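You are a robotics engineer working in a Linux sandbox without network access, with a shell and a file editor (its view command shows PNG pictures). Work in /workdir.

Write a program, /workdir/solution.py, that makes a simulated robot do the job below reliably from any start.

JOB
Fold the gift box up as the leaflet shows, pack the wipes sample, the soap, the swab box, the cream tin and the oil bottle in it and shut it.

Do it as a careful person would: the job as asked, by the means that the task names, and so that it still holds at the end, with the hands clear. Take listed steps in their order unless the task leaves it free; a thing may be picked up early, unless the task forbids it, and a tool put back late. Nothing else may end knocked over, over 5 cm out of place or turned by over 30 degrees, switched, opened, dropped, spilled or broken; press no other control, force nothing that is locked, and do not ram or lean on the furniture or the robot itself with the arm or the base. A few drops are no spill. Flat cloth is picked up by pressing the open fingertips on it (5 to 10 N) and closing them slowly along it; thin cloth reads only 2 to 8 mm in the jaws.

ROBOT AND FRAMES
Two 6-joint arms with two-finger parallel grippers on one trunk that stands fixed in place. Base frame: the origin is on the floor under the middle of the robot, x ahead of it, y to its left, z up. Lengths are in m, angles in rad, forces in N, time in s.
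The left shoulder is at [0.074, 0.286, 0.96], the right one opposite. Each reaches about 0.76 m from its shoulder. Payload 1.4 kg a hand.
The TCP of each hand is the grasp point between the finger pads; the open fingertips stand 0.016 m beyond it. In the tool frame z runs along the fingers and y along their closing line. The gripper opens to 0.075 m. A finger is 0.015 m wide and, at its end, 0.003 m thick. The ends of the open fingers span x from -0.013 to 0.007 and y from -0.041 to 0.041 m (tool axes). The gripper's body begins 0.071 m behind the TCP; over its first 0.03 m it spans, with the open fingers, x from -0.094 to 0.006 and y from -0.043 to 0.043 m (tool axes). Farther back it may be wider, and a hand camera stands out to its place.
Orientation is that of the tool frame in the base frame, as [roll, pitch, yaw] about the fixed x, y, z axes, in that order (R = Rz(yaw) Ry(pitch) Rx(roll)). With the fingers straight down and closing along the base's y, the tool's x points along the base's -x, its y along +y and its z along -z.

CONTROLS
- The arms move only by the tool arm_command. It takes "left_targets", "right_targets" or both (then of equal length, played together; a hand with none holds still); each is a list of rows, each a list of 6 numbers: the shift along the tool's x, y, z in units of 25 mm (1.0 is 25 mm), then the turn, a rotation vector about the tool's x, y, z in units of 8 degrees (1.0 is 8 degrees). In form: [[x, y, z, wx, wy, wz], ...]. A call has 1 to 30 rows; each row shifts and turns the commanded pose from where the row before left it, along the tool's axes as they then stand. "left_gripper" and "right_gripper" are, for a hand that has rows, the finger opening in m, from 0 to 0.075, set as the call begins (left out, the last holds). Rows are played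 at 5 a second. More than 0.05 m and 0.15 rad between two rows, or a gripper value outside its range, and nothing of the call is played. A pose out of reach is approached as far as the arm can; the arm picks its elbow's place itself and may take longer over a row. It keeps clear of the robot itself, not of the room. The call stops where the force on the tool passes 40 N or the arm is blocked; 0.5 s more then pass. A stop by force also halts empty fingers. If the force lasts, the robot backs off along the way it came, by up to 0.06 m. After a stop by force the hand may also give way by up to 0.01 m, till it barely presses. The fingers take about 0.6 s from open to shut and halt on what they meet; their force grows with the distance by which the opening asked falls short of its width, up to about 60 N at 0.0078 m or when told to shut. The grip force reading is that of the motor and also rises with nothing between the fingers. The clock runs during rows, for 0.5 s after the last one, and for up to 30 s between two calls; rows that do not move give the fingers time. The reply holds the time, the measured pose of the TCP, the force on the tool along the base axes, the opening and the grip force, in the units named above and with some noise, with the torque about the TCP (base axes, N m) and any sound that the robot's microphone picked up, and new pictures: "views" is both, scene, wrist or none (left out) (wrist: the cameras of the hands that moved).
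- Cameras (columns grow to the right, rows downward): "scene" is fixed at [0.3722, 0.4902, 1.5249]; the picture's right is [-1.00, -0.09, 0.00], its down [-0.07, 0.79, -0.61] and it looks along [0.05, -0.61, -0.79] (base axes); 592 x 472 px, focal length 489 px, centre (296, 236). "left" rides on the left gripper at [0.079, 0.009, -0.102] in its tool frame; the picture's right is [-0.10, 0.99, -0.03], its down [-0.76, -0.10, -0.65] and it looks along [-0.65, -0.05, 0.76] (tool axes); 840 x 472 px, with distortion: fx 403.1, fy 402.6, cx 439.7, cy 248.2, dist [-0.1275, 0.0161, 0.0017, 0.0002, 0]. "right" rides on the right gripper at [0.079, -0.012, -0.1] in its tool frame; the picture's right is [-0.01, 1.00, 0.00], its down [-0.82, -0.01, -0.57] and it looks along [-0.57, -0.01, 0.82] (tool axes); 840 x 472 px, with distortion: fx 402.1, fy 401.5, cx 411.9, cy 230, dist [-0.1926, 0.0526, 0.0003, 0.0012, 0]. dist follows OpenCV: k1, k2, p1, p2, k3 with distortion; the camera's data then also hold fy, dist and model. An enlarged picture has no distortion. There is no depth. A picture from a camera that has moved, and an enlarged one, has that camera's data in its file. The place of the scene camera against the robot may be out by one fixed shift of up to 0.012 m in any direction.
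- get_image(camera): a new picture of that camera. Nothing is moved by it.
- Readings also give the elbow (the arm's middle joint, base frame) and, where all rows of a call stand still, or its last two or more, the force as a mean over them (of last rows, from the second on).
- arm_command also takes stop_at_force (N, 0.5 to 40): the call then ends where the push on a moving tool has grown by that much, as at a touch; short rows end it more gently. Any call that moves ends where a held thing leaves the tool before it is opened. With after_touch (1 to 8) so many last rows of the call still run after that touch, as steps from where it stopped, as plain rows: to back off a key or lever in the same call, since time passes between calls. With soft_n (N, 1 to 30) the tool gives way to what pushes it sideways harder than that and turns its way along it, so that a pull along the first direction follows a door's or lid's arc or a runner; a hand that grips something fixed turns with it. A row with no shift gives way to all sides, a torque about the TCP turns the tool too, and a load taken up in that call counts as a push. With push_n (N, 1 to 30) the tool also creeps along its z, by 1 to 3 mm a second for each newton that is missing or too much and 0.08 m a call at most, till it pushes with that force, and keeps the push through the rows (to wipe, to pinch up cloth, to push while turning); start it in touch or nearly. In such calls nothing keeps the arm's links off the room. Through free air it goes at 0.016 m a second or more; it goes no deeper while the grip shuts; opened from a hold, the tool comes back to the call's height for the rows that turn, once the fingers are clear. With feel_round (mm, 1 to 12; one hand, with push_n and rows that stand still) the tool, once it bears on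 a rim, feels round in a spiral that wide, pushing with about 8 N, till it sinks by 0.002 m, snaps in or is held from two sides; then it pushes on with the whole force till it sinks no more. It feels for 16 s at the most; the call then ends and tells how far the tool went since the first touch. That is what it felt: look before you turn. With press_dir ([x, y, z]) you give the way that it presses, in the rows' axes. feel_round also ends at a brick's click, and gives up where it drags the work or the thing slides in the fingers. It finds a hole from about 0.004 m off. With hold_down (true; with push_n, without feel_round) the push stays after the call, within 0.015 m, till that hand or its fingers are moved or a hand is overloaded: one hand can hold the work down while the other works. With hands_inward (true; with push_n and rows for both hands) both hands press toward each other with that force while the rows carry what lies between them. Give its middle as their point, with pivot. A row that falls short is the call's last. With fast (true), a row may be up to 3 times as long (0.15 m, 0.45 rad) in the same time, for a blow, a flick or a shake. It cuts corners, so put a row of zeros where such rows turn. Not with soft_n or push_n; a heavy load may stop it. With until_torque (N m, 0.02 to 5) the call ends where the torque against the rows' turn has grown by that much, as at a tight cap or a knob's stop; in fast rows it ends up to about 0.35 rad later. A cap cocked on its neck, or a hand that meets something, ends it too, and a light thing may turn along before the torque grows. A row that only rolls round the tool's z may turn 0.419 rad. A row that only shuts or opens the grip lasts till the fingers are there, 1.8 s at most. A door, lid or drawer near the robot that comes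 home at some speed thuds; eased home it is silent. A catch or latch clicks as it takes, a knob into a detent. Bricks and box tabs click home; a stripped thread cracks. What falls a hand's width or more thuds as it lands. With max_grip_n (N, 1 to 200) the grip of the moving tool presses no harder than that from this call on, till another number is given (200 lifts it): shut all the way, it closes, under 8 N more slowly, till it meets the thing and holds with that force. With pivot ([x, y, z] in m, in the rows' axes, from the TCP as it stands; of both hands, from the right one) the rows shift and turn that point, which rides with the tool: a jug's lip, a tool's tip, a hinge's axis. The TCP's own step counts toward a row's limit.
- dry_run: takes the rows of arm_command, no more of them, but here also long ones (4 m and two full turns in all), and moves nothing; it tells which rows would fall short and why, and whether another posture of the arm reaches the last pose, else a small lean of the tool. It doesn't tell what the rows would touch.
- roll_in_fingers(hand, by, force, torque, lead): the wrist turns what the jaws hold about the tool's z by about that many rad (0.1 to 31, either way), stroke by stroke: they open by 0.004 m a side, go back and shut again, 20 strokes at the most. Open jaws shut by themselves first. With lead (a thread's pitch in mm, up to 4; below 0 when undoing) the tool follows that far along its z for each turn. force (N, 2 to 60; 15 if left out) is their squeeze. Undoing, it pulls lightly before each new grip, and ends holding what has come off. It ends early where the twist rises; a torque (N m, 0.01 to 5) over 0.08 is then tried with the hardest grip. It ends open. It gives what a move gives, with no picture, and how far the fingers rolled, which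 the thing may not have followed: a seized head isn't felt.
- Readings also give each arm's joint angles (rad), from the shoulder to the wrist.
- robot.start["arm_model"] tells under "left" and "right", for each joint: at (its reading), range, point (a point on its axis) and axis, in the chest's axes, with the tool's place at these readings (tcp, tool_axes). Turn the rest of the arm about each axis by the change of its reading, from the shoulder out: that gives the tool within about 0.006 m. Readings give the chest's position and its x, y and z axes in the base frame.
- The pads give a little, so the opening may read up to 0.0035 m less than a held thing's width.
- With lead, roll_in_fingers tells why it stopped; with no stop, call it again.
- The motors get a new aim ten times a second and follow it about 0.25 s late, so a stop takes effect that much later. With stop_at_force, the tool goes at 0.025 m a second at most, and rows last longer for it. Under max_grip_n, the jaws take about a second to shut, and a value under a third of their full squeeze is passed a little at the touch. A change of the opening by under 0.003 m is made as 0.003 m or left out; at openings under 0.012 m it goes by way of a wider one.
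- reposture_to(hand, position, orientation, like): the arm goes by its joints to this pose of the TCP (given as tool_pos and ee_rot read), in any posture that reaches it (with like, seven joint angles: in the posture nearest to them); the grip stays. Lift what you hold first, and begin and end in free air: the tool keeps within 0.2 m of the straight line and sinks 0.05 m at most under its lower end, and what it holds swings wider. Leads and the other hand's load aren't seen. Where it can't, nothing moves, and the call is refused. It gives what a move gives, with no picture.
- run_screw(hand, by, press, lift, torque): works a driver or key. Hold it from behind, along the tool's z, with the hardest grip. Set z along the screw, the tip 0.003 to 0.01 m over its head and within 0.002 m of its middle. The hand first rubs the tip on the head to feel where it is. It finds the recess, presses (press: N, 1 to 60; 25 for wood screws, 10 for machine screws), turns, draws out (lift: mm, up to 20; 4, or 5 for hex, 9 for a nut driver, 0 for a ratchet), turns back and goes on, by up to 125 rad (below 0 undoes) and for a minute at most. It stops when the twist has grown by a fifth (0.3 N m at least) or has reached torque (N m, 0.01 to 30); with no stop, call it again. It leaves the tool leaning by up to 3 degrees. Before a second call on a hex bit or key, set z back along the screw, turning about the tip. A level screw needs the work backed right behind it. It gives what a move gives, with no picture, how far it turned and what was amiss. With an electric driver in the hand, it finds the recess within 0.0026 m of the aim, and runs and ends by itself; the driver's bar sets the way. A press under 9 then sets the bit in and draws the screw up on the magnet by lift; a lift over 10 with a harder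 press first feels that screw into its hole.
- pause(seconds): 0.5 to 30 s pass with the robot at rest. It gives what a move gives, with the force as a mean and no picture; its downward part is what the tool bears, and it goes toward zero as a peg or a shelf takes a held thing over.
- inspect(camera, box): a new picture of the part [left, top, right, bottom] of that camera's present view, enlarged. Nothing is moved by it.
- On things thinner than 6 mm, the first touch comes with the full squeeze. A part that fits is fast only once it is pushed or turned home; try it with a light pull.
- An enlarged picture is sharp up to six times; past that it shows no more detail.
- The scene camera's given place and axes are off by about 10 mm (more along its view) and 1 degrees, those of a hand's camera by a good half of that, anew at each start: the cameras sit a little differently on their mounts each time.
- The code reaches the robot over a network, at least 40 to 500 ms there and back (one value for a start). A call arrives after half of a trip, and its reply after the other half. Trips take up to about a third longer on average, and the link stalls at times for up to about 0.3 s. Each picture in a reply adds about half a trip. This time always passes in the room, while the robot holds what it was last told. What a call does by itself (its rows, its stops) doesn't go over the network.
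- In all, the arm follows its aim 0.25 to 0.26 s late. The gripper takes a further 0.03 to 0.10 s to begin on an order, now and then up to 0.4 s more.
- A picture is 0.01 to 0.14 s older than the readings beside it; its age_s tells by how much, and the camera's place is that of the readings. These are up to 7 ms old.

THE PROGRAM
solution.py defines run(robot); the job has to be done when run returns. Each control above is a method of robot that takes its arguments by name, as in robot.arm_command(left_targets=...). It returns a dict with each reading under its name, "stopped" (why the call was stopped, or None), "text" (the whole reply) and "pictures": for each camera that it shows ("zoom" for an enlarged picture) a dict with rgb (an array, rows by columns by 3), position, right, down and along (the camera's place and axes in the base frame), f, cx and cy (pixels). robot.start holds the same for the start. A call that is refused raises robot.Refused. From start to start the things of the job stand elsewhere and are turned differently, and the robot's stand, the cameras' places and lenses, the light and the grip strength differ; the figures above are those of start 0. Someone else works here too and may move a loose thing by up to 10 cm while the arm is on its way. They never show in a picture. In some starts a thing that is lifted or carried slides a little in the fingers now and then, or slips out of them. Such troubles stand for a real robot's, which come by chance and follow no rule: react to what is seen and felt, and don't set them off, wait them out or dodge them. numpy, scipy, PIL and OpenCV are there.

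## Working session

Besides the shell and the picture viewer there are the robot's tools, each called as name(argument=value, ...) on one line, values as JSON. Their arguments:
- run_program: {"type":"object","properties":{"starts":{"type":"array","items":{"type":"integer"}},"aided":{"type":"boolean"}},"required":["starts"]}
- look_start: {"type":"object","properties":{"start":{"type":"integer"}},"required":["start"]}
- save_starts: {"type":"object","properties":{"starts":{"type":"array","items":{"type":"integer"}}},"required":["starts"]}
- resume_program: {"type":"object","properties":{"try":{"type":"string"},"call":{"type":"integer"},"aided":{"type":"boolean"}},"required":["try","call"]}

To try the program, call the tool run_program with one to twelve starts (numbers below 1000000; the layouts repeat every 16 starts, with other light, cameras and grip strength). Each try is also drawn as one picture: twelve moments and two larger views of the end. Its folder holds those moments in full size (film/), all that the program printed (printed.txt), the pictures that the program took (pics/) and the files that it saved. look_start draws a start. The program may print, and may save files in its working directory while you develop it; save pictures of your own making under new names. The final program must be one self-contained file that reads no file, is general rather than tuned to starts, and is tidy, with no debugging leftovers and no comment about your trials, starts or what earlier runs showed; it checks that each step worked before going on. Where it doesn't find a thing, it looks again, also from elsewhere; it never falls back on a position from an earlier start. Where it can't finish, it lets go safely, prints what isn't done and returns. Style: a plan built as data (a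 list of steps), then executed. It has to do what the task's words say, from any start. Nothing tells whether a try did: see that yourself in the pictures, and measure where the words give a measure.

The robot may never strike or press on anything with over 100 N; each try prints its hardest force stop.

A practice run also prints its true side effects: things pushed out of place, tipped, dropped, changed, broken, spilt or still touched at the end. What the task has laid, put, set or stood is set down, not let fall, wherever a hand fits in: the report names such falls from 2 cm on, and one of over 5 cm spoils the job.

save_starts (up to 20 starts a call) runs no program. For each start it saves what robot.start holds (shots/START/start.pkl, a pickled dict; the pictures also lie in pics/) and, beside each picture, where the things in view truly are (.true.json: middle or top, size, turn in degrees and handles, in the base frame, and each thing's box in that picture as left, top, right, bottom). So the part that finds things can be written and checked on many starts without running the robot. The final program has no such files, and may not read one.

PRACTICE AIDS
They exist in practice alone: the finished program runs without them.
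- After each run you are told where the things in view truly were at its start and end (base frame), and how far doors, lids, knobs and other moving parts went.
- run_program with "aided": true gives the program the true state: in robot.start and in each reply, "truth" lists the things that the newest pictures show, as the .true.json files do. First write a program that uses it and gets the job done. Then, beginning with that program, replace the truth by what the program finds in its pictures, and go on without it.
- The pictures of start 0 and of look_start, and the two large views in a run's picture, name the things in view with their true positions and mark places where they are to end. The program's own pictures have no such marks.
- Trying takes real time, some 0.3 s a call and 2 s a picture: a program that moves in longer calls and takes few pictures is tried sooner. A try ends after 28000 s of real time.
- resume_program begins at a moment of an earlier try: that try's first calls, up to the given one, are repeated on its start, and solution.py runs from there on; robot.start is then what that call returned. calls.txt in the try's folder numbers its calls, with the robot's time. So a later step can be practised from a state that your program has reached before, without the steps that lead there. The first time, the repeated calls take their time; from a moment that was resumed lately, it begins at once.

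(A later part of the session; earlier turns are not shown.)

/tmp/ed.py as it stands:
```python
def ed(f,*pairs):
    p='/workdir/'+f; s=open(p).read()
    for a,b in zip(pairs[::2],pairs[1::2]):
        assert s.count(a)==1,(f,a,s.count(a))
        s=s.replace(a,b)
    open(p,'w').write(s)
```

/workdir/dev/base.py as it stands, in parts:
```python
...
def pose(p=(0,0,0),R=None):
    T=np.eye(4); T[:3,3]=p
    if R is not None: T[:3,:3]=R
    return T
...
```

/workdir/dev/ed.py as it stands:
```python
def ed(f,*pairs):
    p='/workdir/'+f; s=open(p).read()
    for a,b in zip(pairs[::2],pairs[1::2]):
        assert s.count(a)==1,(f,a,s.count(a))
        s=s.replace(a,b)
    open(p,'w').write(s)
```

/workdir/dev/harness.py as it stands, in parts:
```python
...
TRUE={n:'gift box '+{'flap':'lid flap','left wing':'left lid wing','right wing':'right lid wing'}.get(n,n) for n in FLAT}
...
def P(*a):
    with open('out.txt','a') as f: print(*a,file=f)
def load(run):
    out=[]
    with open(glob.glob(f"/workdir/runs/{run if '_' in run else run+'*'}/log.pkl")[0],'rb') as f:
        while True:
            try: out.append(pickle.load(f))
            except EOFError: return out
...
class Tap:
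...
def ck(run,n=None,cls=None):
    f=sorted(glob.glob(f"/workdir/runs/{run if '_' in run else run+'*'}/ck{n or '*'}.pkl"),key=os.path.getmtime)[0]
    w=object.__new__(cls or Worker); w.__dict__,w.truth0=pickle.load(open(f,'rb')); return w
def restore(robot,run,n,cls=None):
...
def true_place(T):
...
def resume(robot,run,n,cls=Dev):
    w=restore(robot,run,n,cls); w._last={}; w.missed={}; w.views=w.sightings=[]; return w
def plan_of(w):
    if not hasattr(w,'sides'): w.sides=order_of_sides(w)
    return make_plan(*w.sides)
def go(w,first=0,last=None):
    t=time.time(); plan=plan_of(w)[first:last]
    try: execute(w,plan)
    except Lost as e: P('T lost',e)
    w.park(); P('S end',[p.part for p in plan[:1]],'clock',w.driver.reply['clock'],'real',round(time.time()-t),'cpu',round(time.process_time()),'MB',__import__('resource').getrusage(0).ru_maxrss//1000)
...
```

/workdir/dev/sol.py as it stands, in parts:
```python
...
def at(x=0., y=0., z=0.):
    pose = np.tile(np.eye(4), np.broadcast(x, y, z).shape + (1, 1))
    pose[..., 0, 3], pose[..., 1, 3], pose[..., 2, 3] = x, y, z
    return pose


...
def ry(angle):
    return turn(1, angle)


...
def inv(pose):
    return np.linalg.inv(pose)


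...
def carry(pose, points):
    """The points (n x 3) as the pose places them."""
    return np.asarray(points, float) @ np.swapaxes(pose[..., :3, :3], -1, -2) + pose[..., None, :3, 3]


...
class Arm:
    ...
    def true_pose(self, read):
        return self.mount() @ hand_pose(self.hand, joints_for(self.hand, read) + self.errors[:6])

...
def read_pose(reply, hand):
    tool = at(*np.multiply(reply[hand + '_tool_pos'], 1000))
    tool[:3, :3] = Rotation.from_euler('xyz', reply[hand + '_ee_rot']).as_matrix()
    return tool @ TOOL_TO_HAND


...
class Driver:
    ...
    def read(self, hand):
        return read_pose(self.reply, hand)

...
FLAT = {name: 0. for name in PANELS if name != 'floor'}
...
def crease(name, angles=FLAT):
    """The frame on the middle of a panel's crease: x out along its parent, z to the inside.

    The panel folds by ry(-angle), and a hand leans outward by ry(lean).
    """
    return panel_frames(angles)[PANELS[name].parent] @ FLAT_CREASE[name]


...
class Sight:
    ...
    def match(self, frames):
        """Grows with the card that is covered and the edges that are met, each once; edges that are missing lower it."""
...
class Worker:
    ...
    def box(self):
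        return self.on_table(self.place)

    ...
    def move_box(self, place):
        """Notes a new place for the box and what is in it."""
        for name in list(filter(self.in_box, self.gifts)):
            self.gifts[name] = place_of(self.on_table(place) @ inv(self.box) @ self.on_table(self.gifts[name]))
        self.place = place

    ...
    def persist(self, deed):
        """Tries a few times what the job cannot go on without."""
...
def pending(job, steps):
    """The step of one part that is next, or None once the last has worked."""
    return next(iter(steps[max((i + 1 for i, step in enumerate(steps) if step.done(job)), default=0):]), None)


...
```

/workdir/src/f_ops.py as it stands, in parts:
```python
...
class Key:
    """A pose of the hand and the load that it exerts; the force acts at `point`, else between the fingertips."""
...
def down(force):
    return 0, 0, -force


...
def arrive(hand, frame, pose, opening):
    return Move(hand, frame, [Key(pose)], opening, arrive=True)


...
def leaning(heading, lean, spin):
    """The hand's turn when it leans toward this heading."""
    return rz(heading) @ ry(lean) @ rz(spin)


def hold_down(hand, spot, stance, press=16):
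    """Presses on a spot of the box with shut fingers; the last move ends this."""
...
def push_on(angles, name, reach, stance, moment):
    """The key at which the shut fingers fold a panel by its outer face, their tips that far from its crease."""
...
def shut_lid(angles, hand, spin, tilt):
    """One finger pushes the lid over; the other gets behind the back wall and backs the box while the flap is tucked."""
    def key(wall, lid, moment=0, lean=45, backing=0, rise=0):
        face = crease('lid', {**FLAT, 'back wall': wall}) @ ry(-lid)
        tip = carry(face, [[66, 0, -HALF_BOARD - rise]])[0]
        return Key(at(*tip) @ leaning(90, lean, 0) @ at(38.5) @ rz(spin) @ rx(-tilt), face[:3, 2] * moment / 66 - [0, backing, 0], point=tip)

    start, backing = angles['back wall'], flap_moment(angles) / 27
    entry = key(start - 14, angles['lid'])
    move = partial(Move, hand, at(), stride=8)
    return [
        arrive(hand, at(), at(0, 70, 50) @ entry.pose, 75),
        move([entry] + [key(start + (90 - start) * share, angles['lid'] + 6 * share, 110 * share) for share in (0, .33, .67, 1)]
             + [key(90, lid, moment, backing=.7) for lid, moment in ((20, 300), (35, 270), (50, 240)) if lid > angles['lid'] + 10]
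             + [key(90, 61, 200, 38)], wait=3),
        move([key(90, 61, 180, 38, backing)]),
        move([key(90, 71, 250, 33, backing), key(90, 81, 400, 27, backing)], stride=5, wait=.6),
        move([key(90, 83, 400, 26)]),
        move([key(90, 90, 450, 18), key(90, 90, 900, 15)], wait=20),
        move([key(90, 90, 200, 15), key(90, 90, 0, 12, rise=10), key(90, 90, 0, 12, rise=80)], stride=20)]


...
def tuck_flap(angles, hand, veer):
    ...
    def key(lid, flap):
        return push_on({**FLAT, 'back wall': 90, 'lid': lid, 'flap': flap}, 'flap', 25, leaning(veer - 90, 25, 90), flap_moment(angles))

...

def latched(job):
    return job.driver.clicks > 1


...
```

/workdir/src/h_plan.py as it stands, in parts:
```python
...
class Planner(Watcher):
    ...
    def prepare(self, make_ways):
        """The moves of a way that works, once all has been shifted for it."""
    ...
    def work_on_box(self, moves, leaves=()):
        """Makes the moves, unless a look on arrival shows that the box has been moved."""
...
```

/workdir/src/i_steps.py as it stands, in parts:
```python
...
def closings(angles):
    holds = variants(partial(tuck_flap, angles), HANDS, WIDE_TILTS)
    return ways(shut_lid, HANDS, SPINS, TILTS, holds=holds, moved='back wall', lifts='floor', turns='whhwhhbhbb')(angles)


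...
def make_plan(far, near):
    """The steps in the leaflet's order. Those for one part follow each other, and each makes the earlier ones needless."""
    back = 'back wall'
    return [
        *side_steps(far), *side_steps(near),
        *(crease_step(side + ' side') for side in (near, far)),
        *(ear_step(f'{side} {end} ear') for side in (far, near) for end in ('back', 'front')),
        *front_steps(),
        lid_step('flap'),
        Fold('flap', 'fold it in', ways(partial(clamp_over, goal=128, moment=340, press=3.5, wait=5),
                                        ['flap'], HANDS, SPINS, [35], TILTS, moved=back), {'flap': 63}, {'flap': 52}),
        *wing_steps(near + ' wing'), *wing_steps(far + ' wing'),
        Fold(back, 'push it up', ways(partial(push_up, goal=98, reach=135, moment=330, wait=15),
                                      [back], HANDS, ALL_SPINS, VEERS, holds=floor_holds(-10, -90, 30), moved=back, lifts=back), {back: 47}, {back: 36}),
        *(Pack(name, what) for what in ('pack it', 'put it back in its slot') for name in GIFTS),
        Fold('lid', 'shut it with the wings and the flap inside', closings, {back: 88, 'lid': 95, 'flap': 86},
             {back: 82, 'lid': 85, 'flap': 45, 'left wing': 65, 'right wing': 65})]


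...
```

```bash
cd /workdir && grep -n "    def " src/g_job.py | head -60; sed -n '/    def do(/,/    def park/p' src/g_job.py | head -120
```

```text
10:    def __init__(self, robot):
25:    def box(self):
28:    def on_table(self, places):
31:    def gift_points(self, name):
34:    def in_box(self, name):
37:    def loose_gifts(self):
40:    def move_box(self, place):
46:    def gift_heights(self, names):
52:    def relief(self, but=()):
61:    def room_for(self, hand, joints, other_joints, relief):
69:    def route(self, hand, goal):
88:    def rows_along(self, hand, way):
98:    def travel(self, hand, goal, opening=75):
103:    def park(self, *hands):
108:    def rows_of(self, move, frame):
113:    def tips(self, hand):
116:    def miss(self, move, frame):
119:    def close_in(self, move, frame):
126:    def await_hold(self, hand, least, most):
135:    def do(self, move, frame):
155:    def make_way(self, moves, frame):
164:    def perform(self, moves, frame):
169:    def persist(self, deed):
179:    def let_go(self):
    def do(self, move, frame):
        if move.unless and move.unless(self):
            return
        height = self.tips(move.hand)[2]
        if move.arrive:
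            self.travel(move.hand, self.arms[move.hand].joints(frame @ move.keys[0].pose), move.opening)
        else:
            paths = {part.hand: self.rows_of(part, frame) for part in (move, move.together) if part}
            self.driver.play(paths, move.wait, move.loosely, move.snaps, **grip_of(move.hand, move.opening, move.squeeze))
        self.sunk = height - self.tips(move.hand)[2]
        if move.holds:
            self.await_hold(move.hand, *move.holds)
        if move.check and not move.check(self):
            raise Mishap('the card does not give way')
        if move.exactly:
            self.close_in(move, frame)
        if move.locates:
            across = (frame @ move.keys[-1].pose)[:3, 0] * [1, 1, 0]
            self.move_box(self.place - across * (self.miss(move, frame) @ across))

    def make_way(self, moves, frame):
        """Takes the other arm out of the way of the hand that moves first."""
        hand = moves[0].hand
        poses = frame @ np.array([key.pose for move in moves if move.hand == hand for key in move.keys])
        other = arm_balls(OTHER[hand], self.driver.joints(OTHER[hand]))
        if arms_apart(arm_balls(hand, self.arms[hand].joints(poses)), other).min() < 60 or (
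                other[0, 2] < self.table + 190 and all(move.hand == hand for move in moves)):
            self.park(OTHER[hand])

    def perform(self, moves, frame):
        self.make_way(moves, frame)
        for move in moves:
            self.do(move, frame)

    def persist(self, deed):
        """Tries a few times what the job cannot go on without."""
        for _ in range(3):
            try:
                return deed()
            except TROUBLES as mishap:
                print(f'  trouble: {mishap}')
                self.let_go()
        raise Lost('the trouble does not go away')

    def let_go(self):
        """Takes the load off each hand that is low, opens it a little and draws it out along its fingers."""
        for hand in HANDS:
            pose = self.driver.read(hand)
            if pose[2, 3] < self.table + 120:
                pose = at(z=14 * (self.driver.opening(hand) < .8)) @ pose
                with suppress(Mishap):
                    self.driver.play({hand: self.driver.rows_through(hand, [pose], 10)})
                joints = np.clip(joints_for(hand, at(z=[0, 0, 10, 30]) @ pose @ at(z=[0, 0, 35, 60])), *(JOINT_RANGE * .99))
                with suppress(Mishap):
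                    self.driver.play({hand: self.driver.rows_through(hand, hand_pose(hand, joints), 15)},
                                     **grip_of(hand, self.driver.opening(hand) + 16))
```

```bash
cd /workdir && sed -n 108,134p src/g_job.py; f() { awk "/$2/{f=1} f{print} /$3/{exit}" runs/104_start$1/out.txt | grep -v "way\|hover" | cut -c1-130 | sed 's/ o[0-9.]* g[0-9]*//; s/ [0-9]deg//; s/ [lr]be=[0-9]*//g'; }; f 149 '^  88[0-9] ' '^S 1016-1047'; ls runs/094_start120
```

```text
    def rows_of(self, move, frame):
        keys = [key.placed(at(*self.trims[move.hand]) @ frame) for key in move.keys]
        poses = [self.arms[move.hand].command(key.pose, key.force, key.moment) for key in keys]
        return self.driver.rows_through(move.hand, poses, move.stride, move.swing)

    def tips(self, hand):
        return self.arms[hand].true_pose(self.driver.read(hand))[:3, 3]

    def miss(self, move, frame):
        return (frame @ move.keys[-1].pose)[:3, 3] - self.tips(move.hand)

    def close_in(self, move, frame):
        """Trims the commands till the hand truly stands at the last key."""
        for _ in range(4):
            if norm(self.miss(move, frame)) > 1.5:
                self.trims[move.hand] = np.clip(self.trims[move.hand] + .8 * self.miss(move, frame), -12, 12)
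                self.driver.play({move.hand: self.rows_of(replace(move, keys=move.keys[-1:] * 3), frame)})

    def await_hold(self, hand, least, most):
        """Gives the fingers time for as long as they still close, and checks their opening."""
        former = np.inf
        while most < self.driver.opening(hand) < former - .3:
            former = self.driver.opening(hand)
            self.driver.play({hand: [self.driver.commanded[hand]]}, 1)
        if not least < self.driver.opening(hand) <= most:
            raise Mishap('the fingers do not hold what they should')

  882 1 l d[0,1,2] F[0,0,0]
  883 2 l d[0,1,2] F[0,0,0] ls=90
  884 3 l d[-1,1,2] F[0,1,0] [351,135,751,-173,0]
  885 4 l d[1,-2,-4] F[-1,0,0]
  look 891 2 0.83  err [-1,1,0] 
  900 2 l d[0,-3,-2] F[0,0,-13]
  902 3 r d[4,-1,2] F[0,-1,-3] bw=91 lid=55
  903 4 l d[1,3,-1] F[0,0,1]
  904 5 l d[0,-1,1] F[2,1,-2] lid=58
  905 6 r d[2,-2,0] F[1,-4,-1] bw=86 lid=65
  905 6 l d[0,4,8] F[0,5,-3]
  906 7 l d[0,4,8] F[0,5,-4]
  907 8 r d[4,-3,-4] F[-1,-3,-3] bw=91 lid=82 flap=53
  907 8 l d[-1,15,14] F[0,1,-1]
  908 9 r d[2,0,-4] F[-1,0,-5] flap=48
  908 9 l d[2,2,-2] F[-1,-1,0]
  912 10 r d[6,0,-3] F[0,0,-12] lid=86 flap=29
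  913 11 r d[1,2,-5] F[0,0,0] bw=74 lid=60 flap=46
  look 919 2 0.52 UNSURE err [0,1,0] bw=26 lid=-39 flap=38
  look 925 4 0.58 UNSURE err [0,0,0] bw=29 lid=-42 flap=18
S 878-925 lid shut [339,135,-173] bw=77 lid=13 flap=84 lw=89 FAILED
  932 2 l d[-2,-3,-2] F[3,1,-12] bw=48 lid=51 flap=58
  934 3 r d[1,-3,14] F[0,-3,-7] bw=83 lid=58
  935 4 l d[-1,0,0] F[0,-1,1] rw=96
  936 5 l d[-1,-4,1] F[2,2,-2] lid=63 flap=65 [351,137,751,-172,0]
  937 6 r d[1,-4,14] F[-2,-5,-6] flap=85
  937 6 l d[-1,4,8] F[-1,5,-2]
  938 7 l d[-1,4,8] F[0,5,-3]
  939 8 r d[1,-6,22] F[-1,-5,-13] bw=85 lid=77
  939 8 l d[0,3,10] F[0,4,-2]
  940 9 r d[1,-6,23] F[-1,-4,-14] bw=86 lid=65 flap=58
  940 9 l d[0,1,-2] F[1,0,0]
  944 10 r d[1,-6,15] F[1,2,-22] bw=85 lid=78
  945 11 r d[0,2,-2] F[0,0,0] bw=73 lid=60 lw=90
  look 951 2 0.73 UNSURE err [-1,2,0] bw=-22 rw=4
  look 957 4 0.59 UNSURE err [1,0,0] lid=-16 flap=20 rw=-6
S 925-957 lid shut [340,135,-173] bw=52 lid=35 flap=78 rw=91 FAILED
M slide left [340,135,-173] -> [340,115,-173] 3s
  963 1 l d[-1,0,3] F[0,0,-1] bw=52 lid=51
  964 2 l d[0,0,0] F[0,0,-1] [353,137,751,-172,0]
  965 3 l d[0,0,1] F[1,1,0] [352,119,751,-173,0]
  966 4 l d[2,2,-3] F[-2,0,0]
  look 972 2 0.52 UNSURE err [-1,1,0] bw=11 lid=-17 flap=25 rw=-5
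  look 978 4 0.80 UNSURE err [0,2,0] 
  984 2 l d[2,-2,-1] F[1,0,-14]
  986 3 r d[1,3,-4] F[0,-1,-1] bw=85 lid=68
  987 4 l d[1,1,-2] F[-2,-1,-1] flap=57
  991 5 l d[1,0,0] F[-1,0,0] bw=84 lid=70 flap=60
  992 6 r d[1,1,-3] F[1,-6,-3] flap=91
  992 6 l d[-1,3,1] F[0,5,0]
  997 7 l d[-1,1,1] F[1,3,-1] flap=88
  998 8 r d[3,3,7] F[0,-8,-10] bw=86 lid=76
  998 8 l d[1,-2,13] F[0,8,-4]
  999 9 r d[2,-1,7] F[0,-3,-8] flap=84 [352,125,751,-172,0]
  999 9 l d[3,-4,-3] F[0,0,0]
  1003 10 r d[5,-2,-3] F[0,1,-12] bw=88 lid=89 flap=22
  1004 11 r d[1,2,-5] F[-1,-1,1] bw=73 lid=60 flap=39
  look 1010 2 0.81 UNSURE err [2,1,0] 
  look 1016 4 0.81 UNSURE err [1,-1,0] 
S 978-1016 lid shut [341,125,-173] flap=38 rw=97 FAILED
  1022 2 l d[-2,-3,-2] F[0,-1,-14] bw=52 lid=53 [351,127,751,-172,0]
  1024 3 r d[2,-4,1] F[0,0,-1] bw=83 lid=65 lw=89 rfe=91 rw=97 [353,134,751,-170,0]
  1025 4 l d[1,2,-1] F[1,1,0] lid=66
  1026 5 l d[-1,-1,1] F[-1,1,0] bw=84 lid=72 flap=57 rfe=90 [353,130,751,-170,0]
  1027 6 r d[3,-2,-5] F[2,-7,-2] flap=92 [352,127,751,-170,0]
  1027 6 l d[0,1,1] F[1,8,-2]
  1028 7 l d[0,0,1] F[0,7,-2]
  1029 8 r d[4,-1,-1] F[-1,-6,-5] bw=86 lid=84 flap=93 rw=96 [353,125,751,-171,0]
  1029 8 l d[-1,2,10] F[0,8,-4]
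  1030 9 r d[5,2,-13] F[-1,0,-3] lid=95 flap=85
  1030 9 l d[1,3,-3] F[1,1,0]
  1034 10 r d[8,4,-9] F[0,0,-14] bw=87
  1035 11 r d[1,2,-5] F[2,2,0]
  look 1041 2 0.81 UNSURE err [4,2,0] flap=6
  look 1047 4 0.80  err [3,2,0] lid=-5
S 1016-1047 lid shut [344,126,-171] bw=87 lid=91 flap=87
calls.txt
ck1014.pkl
ck103.pkl
ck132.pkl
ck149.pkl
ck179.pkl
ck196.pkl
ck213.pkl
ck231.pkl
ck251.pkl
ck283.pkl
ck333.pkl
ck365.pkl
ck397.pkl
ck427.pkl
ck481.pkl
ck516.pkl
ck575.pkl
ck603.pkl
ck618.pkl
ck635.pkl
ck679.pkl
ck711.pkl
ck734.pkl
ck769.pkl
ck786.pkl
ck840.pkl
ck863.pkl
ck894.pkl
ck90.pkl
ck917.pkl
ck948.pkl
ck970.pkl
film.png
log.pkl
out.txt
printed.txt
solution.py
```

```bash
cd /workdir && sed -n '/    def track(/,/    def confirm_box/p' src/gg_watch.py; sed -n 1,48p src/i_steps.py; sed -n '/^def ways/,/^class /p;/^def variants/,/^def /p' src/h_plan.py | head -50; sed -n '/    def work(/,$p;/    def attempt(/,$p' src/h_plan.py | uniq | head -60
```

```text
    def track(self, views):
        """Notes where the views show the box. Gives its angles, how well it agrees with the views, and whether that is beyond doubt."""
        found = self.box_fit(views, self.place).best()
        if found[0] < .45:
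            found = max(found, self.box_fit(views, self.box_fit(views, self.place, 100).roughly()).best(), key=lambda fit: fit[0])
        agreement, state, sure = found
        if agreement > 0:
            self.move_box(state[:3])
        return dict(zip(FLAT, state[3:])), agreement, sure

    def confirm_box(self, hand):
# ---------------------------------------------------------------- the plan

@dataclass
class Fold:
    """A step that folds. It `leaves` panels at about these angles, and has worked once they have those it `needs` and `check` is met."""
    part: str
    what: str
    ways: callable
    leaves: dict
    needs: dict
    check: callable = None

    def done(self, job):
        folded = all(max(map(job.angles.get, np.atleast_1d(names))) >= angle for names, angle in self.needs.items())
        return folded and (not self.check or self.check(job))

    def do(self, job):
        job.work_on_box(job.prepare(self.ways), self.leaves)


@dataclass
class Pack:
    part: str
    what: str

    def done(self, job):
        return job.packed(self.part)

    def do(self, job):
        job.pack(self.part)


TILTS, WIDE_TILTS, VEERS = (0, -15, 15), (0, -15, 15, -30, 30), (0, -30, 30)


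def ways(knack, *choices, **terms):
    """Gives, for the panels' angles, the ways to do a knack with each mix of the choices."""
    return lambda angles: Ways(variants(partial(knack, angles), *choices), **terms)


def floor_holds(y, heading, lean):
    stances = variants(leaning, (heading - 40, heading, heading + 40), [lean], ALL_SPINS)
    return variants(hold_down, HANDS, [(0, y, 2 * HALF_BOARD)], stances)


def side_steps(side):
    wall, ears = side + ' side', (side + ' front ear', side + ' back ear')

def variants(knack, *choices):
    """The knack with each mix of the choices; the last choice changes most slowly."""
    return [knack(*choice[::-1]) for choice in product(*choices[::-1])]


def sampled(moves):
    def attempt(self, step):
        self.pinned = set()
        if self.angles['front wall'] < 70:
            self.driver.clicks = 0
        try:
            step.do(self)
            self.least_leeway, self.cramped, self.missed = 0, False, {}
        except TROUBLES as mishap:
            print(f'  trouble: {mishap}')
            self.least_leeway = 4 * isinstance(mishap, OutOfReach)
            self.cramped |= isinstance(mishap, NoRoom)
            self.let_go()
        self.persist(self.look)
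```

```bash
cd /workdir && sed -n '/^class BoxFit/,$p' src/ef_track.py
```

```text
class BoxFit:
    """Seeks the state of the box that agrees with some views, beginning at likely ones, of which the first is the likeliest."""

    def __init__(self, views, table, likely, chance, scatter=35):
        self.table, self.likely = table, np.array(likely)
        self.worked = np.ptp(self.likely, axis=0)[3:] > 0
        self.spreads = np.r_[20, 20, 10, np.select([self.worked, KIN @ self.worked], [6, 2.5], .8)]
        probes = chance.normal(chance.choice(edge_points(self.frames(self.likely)).reshape(-1, 3), 2500), scatter)
        self.sights = [Sight(view, probes) for view in views]

    def frames(self, states):
        x, y, yaw, *angles = np.moveaxis(states, -1, 0)
        return placed_panels(at(x, y, self.table) @ rz(yaw), dict(zip(FLAT, angles)))

    def surprise(self, states):
        return np.abs(states - np.clip(states, self.likely.min(0), self.likely.max(0)))[..., 3:]

    def rating(self, states, measure=Sight.match):
        doubt = np.minimum(self.surprise(states), 15) @ self.spreads[3:] ** -.7 + np.abs(states - self.likely[0])[:, 3:].sum(1) / 20
        return [sum(measure(sight, frames) for sight in self.sights) for frames in self.frames(states)] - doubt

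    def slid(self, state):
        """The state, slid to where the box covers most card."""
        for step in (24, 8, 3):
            for _ in range(8):
                best = self.rating(state + step * SHIFTS, Sight.overlap).argmax()
                state = state + step * SHIFTS[best]
                if not best:
                    break
        return state

    def swung(self, state, index):
        """The state with one of its angles at its best."""
        states = np.tile(state, (47, 1))
        states[:, index] = (state[index] + 2) % 3 - 2 + 3 * np.arange(len(states))
        return states[self.rating(states).argmax()]

    def polished(self, state):
        """The state whose edges lie best on those seen, and the spreads that are left. Each view may shift a little."""
        start, count, views = state, len(state), len(self.sights)
        stiffness = np.r_[self.spreads + np.r_[0, 0, 0, self.surprise(state) / 4], [2.5] * 2 * views] ** -2.
        for sight in self.sights:
            sight.shift = np.zeros(2)
        for reach in (8, 5, 3):
            frames = self.frames(state + .1 * np.eye(count + 1, count, -1))
            points, across, columns = edge_points(frames), np.arange(-reach, reach + 1), []
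            for sight, own in zip(self.sights, np.eye(views)):
                edges = sight.edges(frames[0], reach)
                peak = (edges.clarity * (1 - .4 * (across / reach) ** 2)).argmax(1)
                around = edges.clarity ** 2 * (np.abs(across - across[peak, None]) < 2) + 1e-9
                out = edges.steps / norm(edges.steps)[:, None] ** 2
                moved = (sight.view.project(points[:, edges.chosen]) * out).sum(-1)
                columns.append((np.c_[np.nan_to_num(10 * (moved[1:] - moved[0]).T), np.kron(own, out)], around @ across / around.sum(1),
                                edges.weights * np.clip(edges.clarity.max(1) - .3, 0, .7)))
            rows, offsets, weights = map(np.concatenate, zip(*columns))
            change, back = np.zeros(len(stiffness)), np.concatenate([start - state, *(-sight.shift for sight in self.sights)])
            for scale in reach / np.arange(1, 5):
                weighted = rows.T * weights / (1 + ((offsets - rows @ change) / scale) ** 2) / 3
                covariance = inv(weighted @ rows + np.diag(stiffness))
                change = covariance @ (weighted @ offsets + stiffness * back)
            state = state + change[:count]
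            for sight, shift in zip(self.sights, change[count:].reshape(-1, 2)):
                sight.shift += shift
        return state, np.sqrt(np.diag(covariance)[:count])

    def edges(self, state):
        return [sight.edges(self.frames(state), 2) for sight in self.sights]

    def doubtful(self, state):
        """The panels whose cut edges are partly not to be seen where they should be."""
        balance = sum(np.bincount(EDGE_PANELS[edges.chosen], edges.weights * edges.cut * (edges.backing - .3), len(PANELS))
                      for edges in self.edges(state))
        return [name for name, value in zip(PANELS, balance) if value < -2]

    def agreement(self, state):
        """1 where all edges in sight are to be seen, -1 where none are."""
        weights, backing = map(np.concatenate, zip(*(
            (edges.weights * np.where(edges.cut, 1, .3), edges.backing) for edges in self.edges(state))))
        return weights @ backing / (weights.sum() + 3)

    def settled(self, state):
        """The rating, the state and its spreads, once no panel swings to a better angle."""
        state, spreads = self.polished(self.slid(state))
        for _ in range(3):
            former, doubtful = state, self.doubtful(state)
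            for i, name in enumerate(FLAT):
                if self.worked[i] or any(hangs_on(other, name) for other in doubtful):
                    state = self.swung(state, 3 + i)
            state, spreads = self.polished(self.slid(state) if np.abs(state - former).max() > 10 else state)
            if np.abs(state - former).max() < 3:
                break
        return self.rating(state[None])[0], state, spreads

    def best(self):
        """How well the best state agrees with the views, that state, and whether all in it is plain to see and no surprise."""
        _, state, _ = max(map(self.settled, np.unique(self.likely, axis=0)), key=lambda found: found[0])
        state, spreads = self.polished(state)
        return self.agreement(state), state, self.surprise(state).max() < 9 and not self.doubtful(state) and min(spreads[3:][self.worked], default=0) < 3

    def roughly(self):
        """The place, far around the likely ones and at any yaw, where the box covers most card."""
        moves = np.pad(list(product(range(-160, 161, 40), range(-160, 161, 40), range(-180, 180, 20))), ((0, 0), (0, len(FLAT))))
        states = self.likely.mean(0) + moves
        states = np.array([self.slid(state) for state in states[np.argsort(-self.rating(states, Sight.overlap))[:10]]])
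        return states[self.rating(states, Sight.overlap).argmax(), :3]
```

```bash
cd /workdir && grep -n "expected" src/*.py; sed -n '/    def box_fit(/,/    def track/p;/    def look(/,/    def [a-k,m-z]/p' src/gg_watch.py; sed -n '/    def work_on_box(/,/^    def [a-v]/p' src/*.py; sed -n '/^class Ways/,/^def variants/p' src/h_plan.py; grep -n "turns" src/h_plan.py; sed -n '/^def in_turns/,/^def /p;/^def merged/,/^def /p' src/h_plan.py
```

```text
src/g_job.py:19:        self.expected = {}
src/g_job.py:55:            points = carry(self.box, np.r_[box_points(self.angles), box_points({**self.angles, **self.expected})])
src/gg_watch.py:170:        likely = [np.r_[place, [angles[name] for name in FLAT]] for angles in ({**self.angles, **self.expected}, self.angles)]
src/gg_watch.py:197:        angles = {**self.angles, **self.expected}
src/gg_watch.py:198:        points = np.r_[self.chance.choice(box_points(angles), 35), self.chance.choice(box_points(angles, self.expected or PANELS), 25)]
src/gg_watch.py:209:        self.angles, self.expected = angles, {}
src/h_plan.py:307:            self.expected = dict(leaves)
    def box_fit(self, views, place, scatter=35):
        likely = [np.r_[place, [angles[name] for name in FLAT]] for angles in ({**self.angles, **self.expected}, self.angles)]
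        return BoxFit(views, self.table, likely, self.chance, scatter)

    def track(self, views):
    def look(self):
        """Finds anew where the box lies, how it is folded and where the gifts in and near it are."""
        angles = {**self.angles, **self.expected}
        points = np.r_[self.chance.choice(box_points(angles), 35), self.chance.choice(box_points(angles, self.expected or PANELS), 25)]
        views, eyes = [], []
        for turn in range(4):
            for hand in sorted(HANDS, key=lambda hand: self.driver.read(hand)[2, 3]):
                eyes.append(self.take_watch(hand, carry(self.box, points), eyes))
            views = views[-2:] + [self.picture(hand) for hand in HANDS]
            angles, agreement, sure = self.track(views)
            if agreement > .45 and (sure or turn):
                break
        if agreement < .1:
            raise Lost('the box does not lie on the table as it should')
        self.angles, self.expected = angles, {}
        for name, former in list(self.gifts.items()):
            if self.seek(name, views, former, 150, .42) and norm((self.gifts[name] - former)[:2]) < 15:
                self.gifts[name] = former
    def work_on_box(self, moves, leaves=()):
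        """Makes the moves, unless a look on arrival shows that the box has been moved."""
        self.make_way(moves, self.box)
        self.do(moves[0], self.box)
        self.confirm_box(moves[0].hand)
        try:
            for move in moves[1:]:
                self.do(move, self.box)
        finally:
            self.expected = dict(leaves)

    def packed(self, name):
class Ways:
    """The ways to do a knack: moves from `work` and, if there are any, one of the `holds` by the other hand.

    The knack moves the panel `moved` with all that hangs on it. The panels in `rests` need the table under them;
    the others that hang on `lifts` need room above.
    """
    work: list
    holds: list = ()
    moved: str = None
    rests: tuple = ()
    lifts: str = None
    turns: str = 'whh'

    def woven(self, work, hold):
        """The moves of both hands in one list; the first `turns` go to the work, the hold or both."""
        work, hold = iter(work), iter(hold)
        first = [replace(next(work), together=next(hold)) if who == 'b' else next(work if who == 'w' else hold) for who in self.turns]
        return [*first, *work, *hold]


def variants(knack, *choices):
15:    turns: str = 'whh'
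18:        """The moves of both hands in one list; the first `turns` go to the work, the hold or both."""
20:        first = [replace(next(work), together=next(hold)) if who == 'b' else next(work if who == 'w' else hold) for who in self.turns]
102:            turns = np.swapaxes(frames[live, :3, :3], 1, 2)
103:            aims = strained(hand, joints[live], [key.force for key in keys] @ turns, [key.moment for key in keys] @ turns)
```

```bash
cd /workdir
python - <<'E'
import sys,re; sys.path.insert(0,'dev')
from ed import ed
s=open('src/f_ops.py').read()
a=s.index("    start, backing = angles['back wall'], flap_moment"); b=s.index("def latched(job)")
s=s[:a]+'''    start, ajar, backing = angles['back wall'], lid_ajar(angles), flap_moment(angles, FLAP_TUCKED) / 27
    spring, lean = np.interp(angles['lid'], (20, 50), (200, 120)), np.interp(ajar, (61, 71), (38, 33))
    entry = key(start - 14, angles['lid'])
    move = partial(Move, hand, at(), stride=8)
    return [
        arrive(hand, at(), at(0, 70, 50) @ entry.pose, 75),
        move([entry] + [key(start + (90 - start) * share, angles['lid'] + 6 * share, 110 * share) for share in (0, .33, .67, 1)]
             + [key(90, lid, moment, backing=.7) for lid, moment in ((20, 300), (35, 270), (50, 240)) if lid > angles['lid'] + 10]
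             + [key(90, ajar, spring, lean, (200 - spring) / 50)], wait=3),
        move([key(90, ajar, spring - 20, lean, backing)]),
        move([key(90, 71, spring, 33, backing)], stride=5),
        move([key(90, 81, 400, 27, backing)], stride=5, wait=.6),
        move([key(90, 83, 400, 26)]),
        move([key(90, 90, 450, 18), key(90, 90, 900, 15)], wait=20),
        move([key(90, 90, 200, 15), key(90, 90, 0, 12, rise=10), key(90, 90, 0, 12, rise=80)], stride=20)]


FLAP_TUCKED = 114


def lid_ajar(angles):
    """The lid's angle while its flap is bent: far enough from its rest to bear up against the fingers on the flap."""
    return float(np.clip(angles['lid'] + 14, 61, 66))


def flap_moment(angles, angle):
    return float(np.clip(4 * (angle - angles['flap']), 0, 165))


def tuck_flap(angles, hand, veer):
    """Steadies the front wall while the lid comes over, then bends the flap and leads it down inside that wall.

    The fingers halt just over the wall, to push in a flap that has come to stand on it.
    """
    def key(lid, flap, press=0):
        push = push_on({**FLAT, 'back wall': 90, 'lid': lid, 'flap': flap}, 'flap', 26, leaning(veer - 90, 25, 90), flap_moment(angles, flap))
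        return replace(push, force=push.force + down(press))

    lids = lid_ajar(angles) + np.array([0, 0, 1, 2, 3, 4])
    arc = [key(lid, flap) for lid, flap in zip(lids, np.linspace(min(angles['flap'], 90) - 20, FLAP_TUCKED, len(lids)))]
    sill, inside = key(72, FLAP_TUCKED, 2), key(78, FLAP_TUCKED, 1)
    move = partial(Move, hand, at())
    return [
        *hold_down(hand, (0, -49, 52), leaning(veer - 90, 50, 90), 13),
        move([Key(arc[0].pose @ at(z=30)), *arc[:1] * 3], exactly=True),
        move(arc[1:], stride=8),
        move(arc[-1:], exactly=True),
        move([sill], stride=5),
        move([sill], exactly=True),
        move([inside], stride=5),
        move([Key(at(0, -14, 2) @ inside.pose), Key(at(0, -60, 70) @ inside.pose)])]


'''+s[b:]
open('src/f_ops.py','w').write(s)
ed('src/i_steps.py',"turns='whhwhhbhbb'","turns='whhwhhbhbhbb'",
'''    """A step that folds. It `leaves` panels at about these angles, and has worked once they have those it `needs` and `check` is met."""''',
'''    """A step that folds. It has worked once the panels have the angles it `needs` and `check` is met.

    It `leaves` them at about these angles, unless they `spring` back to those.
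    """''',
'''    check: callable = None

    def done(self, job):
        folded''','''    check: callable = None
    spring: dict = ()

    def done(self, job):
        folded''',
"job.prepare(self.ways), self.leaves)","job.prepare(self.ways), self.leaves, self.spring)",
"'left wing': 65, 'right wing': 65})]","'left wing': 65, 'right wing': 65}, spring={back: 52, 'lid': 52, 'flap': 45})]")
ed('src/h_plan.py',"def work_on_box(self, moves, leaves=()):","def work_on_box(self, moves, leaves=(), spring=()):","self.expected = dict(leaves)","self.expected, self.feared = dict(leaves), dict(spring)")
ed('src/g_job.py',"self.expected = {}","self.expected, self.feared = {}, {}")
ed('src/gg_watch.py',"self.angles, self.expected = angles, {}","self.angles, self.expected, self.feared = angles, {}, {}",
"likely = [np.r_[place, [angles[name] for name in FLAT]] for angles in ({**self.angles, **self.expected}, self.angles)]",
"likely = [np.r_[place, [changes.get(name, self.angles[name]) for name in FLAT]] for changes in (self.expected, self.feared, {})]")
ed('dev/harness.py',"w.__dict__,w.truth0=pickle.load(open(f,'rb')); return w","w.__dict__,w.truth0=pickle.load(open(f,'rb')); w.feared={}; return w")
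E
dev/build; grep -n "likely" src/*.py | cut -c1-150; grep -n "trims" src/*.py | cut -c1-140; sed -n '/^def clamp_over/,/^def [a-z]/p' src/f_ops.py
```

```text
src/ef_track.py:94:    """Seeks the state of the box that agrees with some views, beginning at likely ones, of which the first is the likeliest."""
src/ef_track.py:96:    def __init__(self, views, table, likely, chance, scatter=35):
src/ef_track.py:97:        self.table, self.likely = table, np.array(likely)
src/ef_track.py:98:        self.worked = np.ptp(self.likely, axis=0)[3:] > 0
src/ef_track.py:100:        probes = chance.normal(chance.choice(edge_points(self.frames(self.likely)).reshape(-1, 3), 2500), scatter)
src/ef_track.py:108:        return np.abs(states - np.clip(states, self.likely.min(0), self.likely.max(0)))[..., 3:]
src/ef_track.py:111:        doubt = np.minimum(self.surprise(states), 15) @ self.spreads[3:] ** -.7 + np.abs(states - self.likely[0])[:, 3:].sum(1) / 
src/ef_track.py:188:        _, state, _ = max(map(self.settled, np.unique(self.likely, axis=0)), key=lambda found: found[0])
src/ef_track.py:193:        """The place, far around the likely ones and at any yaw, where the box covers most card."""
src/ef_track.py:195:        states = self.likely.mean(0) + moves
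src/gg_watch.py:170:        likely = [np.r_[place, [changes.get(name, self.angles[name]) for name in FLAT]] for changes in (self.expected, self.feared
src/gg_watch.py:171:        return BoxFit(views, self.table, likely, self.chance, scatter)
src/gg_watch.py:187:        states = np.array([fit.polished(state)[0] for state in (fit.slid(fit.likely[0]), fit.likely[0])])
src/g_job.py:13:        self.trims = {hand: np.zeros(3) for hand in HANDS}
src/g_job.py:101:        self.trims[hand] = np.zeros(3)
src/g_job.py:109:        keys = [key.placed(at(*self.trims[move.hand]) @ frame) for key in move.keys]
src/g_job.py:123:                self.trims[move.hand] = np.clip(self.trims[move.hand] + .8 * self.miss(move, frame), -12, 12)
def clamp_over(angles, name, hand, spin, lean, tilt, goal, moment, press, wait, depth=8, squeeze=55, exactly=False):
    """Straddles a half-raised panel, shuts the fingers on its faces and leans it inward."""
    frame = crease(name, angles)
    raised = atan2(frame[2, 0], frame[2, 2])
    frame, start = frame @ ry(raised), angles[name] + raised
    lean = min(lean, 90 - start)
    outer = breadth(name) * cos(lean + start) + 9
    depth = max(depth, ((outer + 3) * sin(lean) + 1.5 - frame[2, 3]) / cos(lean)) + abs(tilt) / 9
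    grip = breadth(name) * (1 - sin(lean + start)) + depth
    inner = depth * cos(lean + start) / sin(lean + start) - 11
    astride = ry(lean) @ at((outer + inner) / 2, 0, depth) @ rz(spin) @ rx(-tilt)

    def key(angle, share=1, out=0):
        load = share * resistance(angle - start)
        return Key(ry(-angle) @ at(grip + out) @ ry(90) @ rz(spin) @ rx(-tilt), down(press * load), inward(moment * load), (0, 0, 0))

    return [
        *reach_in(hand, frame @ astride, outer - inner, breadth(name) + 15, exactly),
        Move(hand, frame, [key(90 - lean, 0)] * (9 if exactly else 4) + [key(90 - lean)], opening=0, squeeze=squeeze, stride=4, holds=(.8, 9)),
        Move(hand, frame, [key(angle) for angle in np.linspace(90 - lean, goal, 12)], wait=wait, loosely=True),
        Move(hand, frame, [key(goal - 30 * ease, 1 - ease) for ease in (.25, .5, .75, 1)], loosely=True),
        Move(hand, frame, [key(goal - 30, 0)] * 2 + [key(goal - 30, 0, 60)], opening=25)]


def sweep_over(angles, name, hand, spin, tilt, goal, wait):
```

```bash
cd /workdir && cat > dev/landing.py <<'E'
import sys,re; sys.path.insert(0,'/workdir/dev')
from harness import *
for f in sorted(sum((glob.glob(f'runs/{g}/out.txt') for g in sys.argv[1:]),[])):
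    run=f.split('/')[1]; L=open(f).read().split('\n'); i=next((i for i,l in enumerate(L) if 'lid shut' in l and any(re.match(r' +\d+ 9 ',x) for x in L[i-9:i])),None)
    if i is None or not os.path.exists(f'runs/{run}/log.pkl'): continue
    ls={}
    for l in L[i-24:i]:
        m=re.match(r' +(\d+) (5|6|7) ([lr]) ',l)
        if m: ls[m[2]]=int(m[1]),dict(l='left',r='right')[m[3]]
    w=ck(run,None,Dev); T=dict(w.truth0); out=[]
    if not T: continue
    for e in load(run):
        for t in e['r'].get('truth') or []: T[t['name']]=dict(t,_n=e['n'])
        for k,(n,h) in ls.items():
            if n==e['n']:
                B=at(z=w.table)@w.fix@true_place(T); H=inv(B)@w.arms[h].true_pose(read_pose(e['r'],h)); A={a:T[v]['now'] for a,v in TRUE.items()}
                p=H[:3,3]
                if k=='5':
                    P_=lambda fl: push_on({**FLAT,'back wall':90,'lid':61,'flap':fl},'flap',25,leaning(-90,25,90),0).pose[:3,3]
                    p=p+P_(A['flap'])-P_(A['flap']-20)
                q=carry(inv(crease('flap',A)@ry(-A['flap'])),[p])[0]; out.append(f"sum {A['back wall']+A['lid']:.0f} flap {A['flap']:.0f} r {q[0]:.0f} n {q[2]:.0f} |")
    print(run,*out)
E
python dev/landing.py '08[2-7]_*' '094_*' 2>&1 | sed 's/_start/ /'
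```

```text
082 33 sum 149 flap 61 r 27 n -5 | sum 151 flap 125 r 23 n -3 | sum 151 flap 116 r 24 n -4 |
082 35 sum 150 flap 50 r 24 n -2 | sum 155 flap 96 r 13 n -5 | sum 155 flap 122 r 18 n -6 |
082 38 sum 149 flap 62 r 24 n -1 | sum 154 flap 109 r 16 n -4 | sum 154 flap 121 r 19 n -6 |
082 45 sum 152 flap 62 r 22 n -2 | sum 155 flap 100 r 14 n -1 | sum 155 flap 103 r 18 n -2 |
082 46 sum 149 flap 68 r 23 n -2 | sum 152 flap 135 r 26 n -4 | sum 151 flap 130 r 25 n -5 |
082 47 sum 149 flap 62 r 24 n -1 | sum 153 flap 107 r 15 n -4 | sum 154 flap 116 r 19 n -4 |
083 34 sum 150 flap 62 r 22 n -4 | sum 154 flap 102 r 15 n -5 | sum 154 flap 114 r 20 n -5 |
083 37 sum 146 flap 62 r 30 n 3 | sum 149 flap 118 r 24 n -5 | sum 149 flap 118 r 27 n -6 |
083 39 sum 149 flap 62 r 26 n -2 | sum 150 flap 123 r 24 n -3 | sum 150 flap 120 r 25 n -5 |
083 40 sum 148 flap 51 r 27 n 1 | sum 152 flap 110 r 20 n -5 | sum 152 flap 119 r 23 n -6 |
083 44 sum 150 flap 62 r 22 n -1 | sum 154 flap 99 r 17 n -4 | sum 154 flap 113 r 16 n -4 |
083 48 sum 150 flap 61 r 25 n -3 | sum 154 flap 107 r 19 n -2 | sum 154 flap 107 r 19 n -3 |
084 105 sum 150 flap 61 r 22 n -4 | sum 153 flap 100 r 17 n -3 | sum 153 flap 113 r 19 n -4 |
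084 42 sum 149 flap 63 r 26 n -3 | sum 152 flap 113 r 19 n -6 | sum 152 flap 114 r 24 n -7 |
084 43 sum 151 flap 60 r 23 n -5 | sum 153 flap 100 r 16 n -3 | sum 154 flap 112 r 18 n -4 |
084 49 sum 150 flap 63 r 24 n -3 | sum 154 flap 102 r 15 n -4 | sum 154 flap 106 r 20 n -4 |
084 51 sum 150 flap 62 r 23 n -3 | sum 154 flap 103 r 13 n -5 | sum 154 flap 118 r 19 n -5 |
084 61 sum 148 flap 63 r 30 n -2 | sum 151 flap 117 r 20 n -7 | sum 151 flap 118 r 24 n -8 |
084 64 sum 147 flap 63 r 27 n 2 | sum 153 flap 109 r 18 n -4 | sum 153 flap 112 r 22 n -5 |
086 50 sum 150 flap 62 r 25 n -6 | sum 152 flap 112 r 19 n -5 | sum 153 flap 114 r 20 n -5 |
086 53 sum 149 flap 63 r 29 n -3 | sum 149 flap 117 r 23 n -5 | sum 150 flap 113 r 27 n -6 |
086 54 sum 149 flap 63 r 24 n -1 | sum 154 flap 108 r 20 n -2 | sum 154 flap 104 r 19 n -3 |
086 55 sum 151 flap 63 r 23 n -3 | sum 156 flap 97 r 12 n -4 | sum 156 flap 122 r 16 n -6 |
086 56 sum 150 flap 61 r 22 n -2 | sum 155 flap 96 r 12 n -3 | sum 155 flap 112 r 17 n -5 |
086 58 sum 148 flap 63 r 27 n -1 | sum 151 flap 121 r 24 n -6 | sum 151 flap 111 r 24 n -6 |
086 62 sum 151 flap 64 r 24 n -5 | sum 152 flap 107 r 17 n -4 | sum 153 flap 113 r 19 n -6 |
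086 67 sum 150 flap 60 r 24 n -1 | sum 154 flap 103 r 14 n -6 | sum 154 flap 116 r 18 n -6 |
087 59 sum 150 flap 62 r 23 n -2 | sum 154 flap 99 r 15 n -5 | sum 155 flap 115 r 19 n -5 |
087 60 sum 151 flap 63 r 23 n -4 | sum 154 flap 106 r 16 n -5 | sum 154 flap 113 r 19 n -5 |
087 63 sum 150 flap 62 r 21 n -0 | sum 155 flap 100 r 13 n -2 | sum 156 flap 110 r 14 n -3 |
087 66 sum 150 flap 61 r 24 n -6 | sum 153 flap 103 r 18 n -3 | sum 154 flap 106 r 18 n -3 |
087 69 sum 150 flap 61 r 26 n -4 | sum 152 flap 109 r 20 n -3 | sum 153 flap 108 r 21 n -4 |
087 71 sum 151 flap 59 r 23 n -2 | sum 157 flap 98 r 12 n -5 | sum 161 flap 107 r 6 n -1 |
087 72 sum 150 flap 50 r 23 n -4 | sum 155 flap 87 r 12 n -3 | sum 156 flap 107 r 13 n -4 |
094 120 sum 151 flap 51 r 22 n -4 | sum 154 flap 97 r 12 n -4 | sum 156 flap 107 r 12 n -5 |
094 121 sum 150 flap 62 r 26 n -6 | sum 152 flap 112 r 22 n -2 | sum 152 flap 106 r 23 n -3 |
094 122 sum 150 flap 64 r 24 n -4 | sum 153 flap 103 r 17 n -5 | sum 153 flap 108 r 23 n -6 |
094 123 sum 148 flap 61 r 23 n 0 | sum 152 flap 103 r 17 n -4 | sum 153 flap 121 r 20 n -5 |
094 124 sum 150 flap 61 r 24 n -2 | sum 152 flap 104 r 18 n -4 | sum 153 flap 112 r 18 n -4 |
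094 125 sum 151 flap 59 r 22 n -2 | sum 155 flap 100 r 14 n -4 | sum 155 flap 105 r 19 n -5 |
094 126 sum 150 flap 61 r 21 n -2 | sum 153 flap 99 r 14 n -3 | sum 154 flap 113 r 18 n -4 |
094 127 sum 152 flap 55 r 21 n -3 | sum 156 flap 101 r 12 n -3 | sum 158 flap 108 r 10 n -3 |
```

```bash
cd /workdir && python - <<'E'
import sys; sys.path.insert(0,'dev')
from ed import ed
ed('src/f_ops.py',"'flap', 26, leaning","'flap', 25, leaning","move([Key(arc[0].pose @ at(z=30)), *arc[:1] * 3], exactly=True),","move([Key(arc[0].pose @ at(z=30)), arc[0]]),")
E
dev/build
cat > dev/spoil.py <<'E'
import sys; sys.path.insert(0,'/workdir/dev')
from harness import *
good=sol.tuck_flap
def bad(*a):
    m=good(*a)
    return m[:3]+[replace(x,frame=at(0,-55,30),exactly=False) for x in m[3:]]
class D(Dev):
    spoil=1; dy=dz=0
    def confirm_box(s,hand):
        super().confirm_box(hand)
        if s.closing: s.move_box(s.place+np.r_[s.box[:2,1]*s.dy,0])
    def attempt(s,step):
        s.closing=step.part=='lid'
        if not s.closing or not s.spoil: return super().attempt(step)
        sol.tuck_flap=bad; super().attempt(step); sol.tuck_flap=good
        s.spoil-=int(s.angles['lid']>20)
def run(robot):
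    w=D(Tap(robot)); w.persist(w.survey); go(w)
E
cat > dev/close.py <<'E'
import sys; sys.path.insert(0,'/workdir/dev')
from spoil import *
def run(robot):
    L=open('/workdir/dev/todo.txt').read().split('\n'); open('/workdir/dev/todo.txt','w').write('\n'.join(L[1:]))
    name,n,spoil,dy,dz,tries=L[0].split(); P('#',L[0])
    w=resume(robot,name,int(n),D); w.spoil,w.dy=int(spoil),float(dy); w.table+=float(dz)
    steps=[s for s in plan_of(w) if s.part=='lid']
    for _ in range(int(tries)):
        step=pending(w,steps)
        if step: w.attempt(step)
E
cp dev/close.py solution.py
cat > dev/todo.txt <<'E'
104_start144 822 0 0 0 1
104_start144 822 1 0 0 3
E
cat > dev/cl <<'E'
#!/bin/bash
for r in "$@"; do grep -h "^[#STM]\|^  look\| \([3-9]\|1[01]\) [lr] " runs/${r}*/out.txt | cut -c1-130 | sed 's/ o[0-9.]* g[0-9]*//; s/ [0-9]deg//; s/ [lr][bf]e=[0-9]*//g; s/ [lr]w=[0-9]*//g; s/^ *[0-9]* //'; done
E
chmod +x dev/cl
```

```text
(no output)
```

resume_program(try="104_start144", call=822, aided=true)

```text
start 144: the program ran to its end; ended at 1943 s after 50 calls; force stops 0; side effects: none; picture: runs/105_start144/film.png
truly, at the start (base frame, m): gift box middle [0.414, 0.071, 0.747], turned -87.0 degrees; wipes sample middle [0.337, -0.27, 0.756], turned 70.0 degrees; gift box inside top [0.416, 0.071, 0.748], turned -87.0 degrees; soap middle [0.511, -0.357, 0.755], turned 128.0 degrees; swab box middle [0.572, -0.136, 0.754], turned 70.0 degrees; cream tin middle [0.36, -0.189, 0.754], turned 3.0 degrees; oil bottle middle [0.437, -0.3, 0.754], turned 75.0 degrees; gift box inner wall middle [0.276, 0.064, 0.747], turned to 0.0 degrees (shut 90.0, open 0.0); gift box wall top middle [0.301, 0.065, 0.747], turned to 0.0 degrees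 (shut 90.0, open 0.0); gift box front wall middle [0.327, 0.067, 0.747], turned to -0.1 degrees (shut 90.0, open 0.0); gift box right front ear middle [0.332, -0.077, 0.747], turned to -0.0 degrees (shut 90.0, open 0.0); gift box left front ear middle [0.318, 0.21, 0.747], turned to -0.0 degrees (shut 90.0, open 0.0); gift box right side middle [0.421, -0.073, 0.747], turned to -0.0 degrees (shut 90.0, open 0.0); gift box left side middle [0.407, 0.215, 0.747], turned to -0.0 degrees (shut 90.0, open 0.0); gift box back wall middle [0.501, 0.075, 0.747], turned to -0.0 degrees (shut 90.0, open 0.0); gift box right back ear middle [0.507, -0.069, 0.747], turned to 0.0 degrees (shut 90.0, open 0.0)
truly, at the end (base frame, m): gift box inside top [0.427, -0.014, 0.748], turned 43.0 degrees; gift box wall top middle [0.469, -0.06, 0.792], turned to 87.4 degrees (shut 90.0, open 0.0); gift box inner wall middle [0.467, -0.057, 0.77], turned to 91.7 degrees (shut 90.0, open 0.0); gift box front wall middle [0.472, -0.062, 0.769], turned to 89.3 degrees (shut 90.0, open 0.0); gift box lid middle [0.423, -0.01, 0.788], turned to 95.7 degrees (shut 90.0, open 0.0); gift box lid flap middle [0.464, -0.054, 0.767], turned to 83.8 degrees (shut 90.0, open 0.0); gift box left lid wing middle [0.34, -0.089, 0.771], turned to 96.1 degrees (shut 90.0, open 0.0); gift box left side middle [0.339, -0.097, 0.769], turned to 90.4 degrees (shut 90.0, open 0.0); gift box back wall middle [0.384, 0.033, 0.769], turned to 87.4 degrees (shut 90.0, open 0.0); gift box right lid wing middle [0.51, 0.067, 0.771], turned to 95.6 degrees (shut 90.0, open 0.0); gift box right side middle [0.518, 0.067, 0.769], turned to 89.8 degrees (shut 90.0, open 0.0); gift box leaflet middle [0.763, -0.145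, 0.878], turned -105.0 degrees
truly, parts that move: gift box inner wall turns from 90 (shut) to 0 (open) degrees: 0 at the start, 0 to 111.3 on the way, 91.7 at the end; gift box wall top turns from 90 (shut) to 0 (open) degrees: 0 at the start, 0 to 98.1 on the way, 87.4 at the end; gift box front wall turns from 90 (shut) to 0 (open) degrees: -0.1 at the start, -0.1 to 90.3 on the way, 89.3 at the end; gift box right front ear turns from 90 (shut) to 0 (open) degrees: -0 at the start, -0.9 to 155.5 on the way, 89.6 at the end; gift box left front ear turns from 90 (shut) to 0 (open) degrees: -0 at the start, -0.5 to 153.6 on the way, 89.6 at the end; gift box right side turns from 90 (shut) to 0 (open) degrees: -0 at the start, -0.2 to 132.2 on the way, 89.8 at the end; gift box left side turns from 90 (shut) to 0 (open) degrees: -0 at the start, -0.1 to 132.2 on the way, 90.4 at the end; gift box back wall turns from 90 (shut) to 0 (open) degrees: -0 at the start, -3.9 to 90.7 on the way, 87.4 at the end
```

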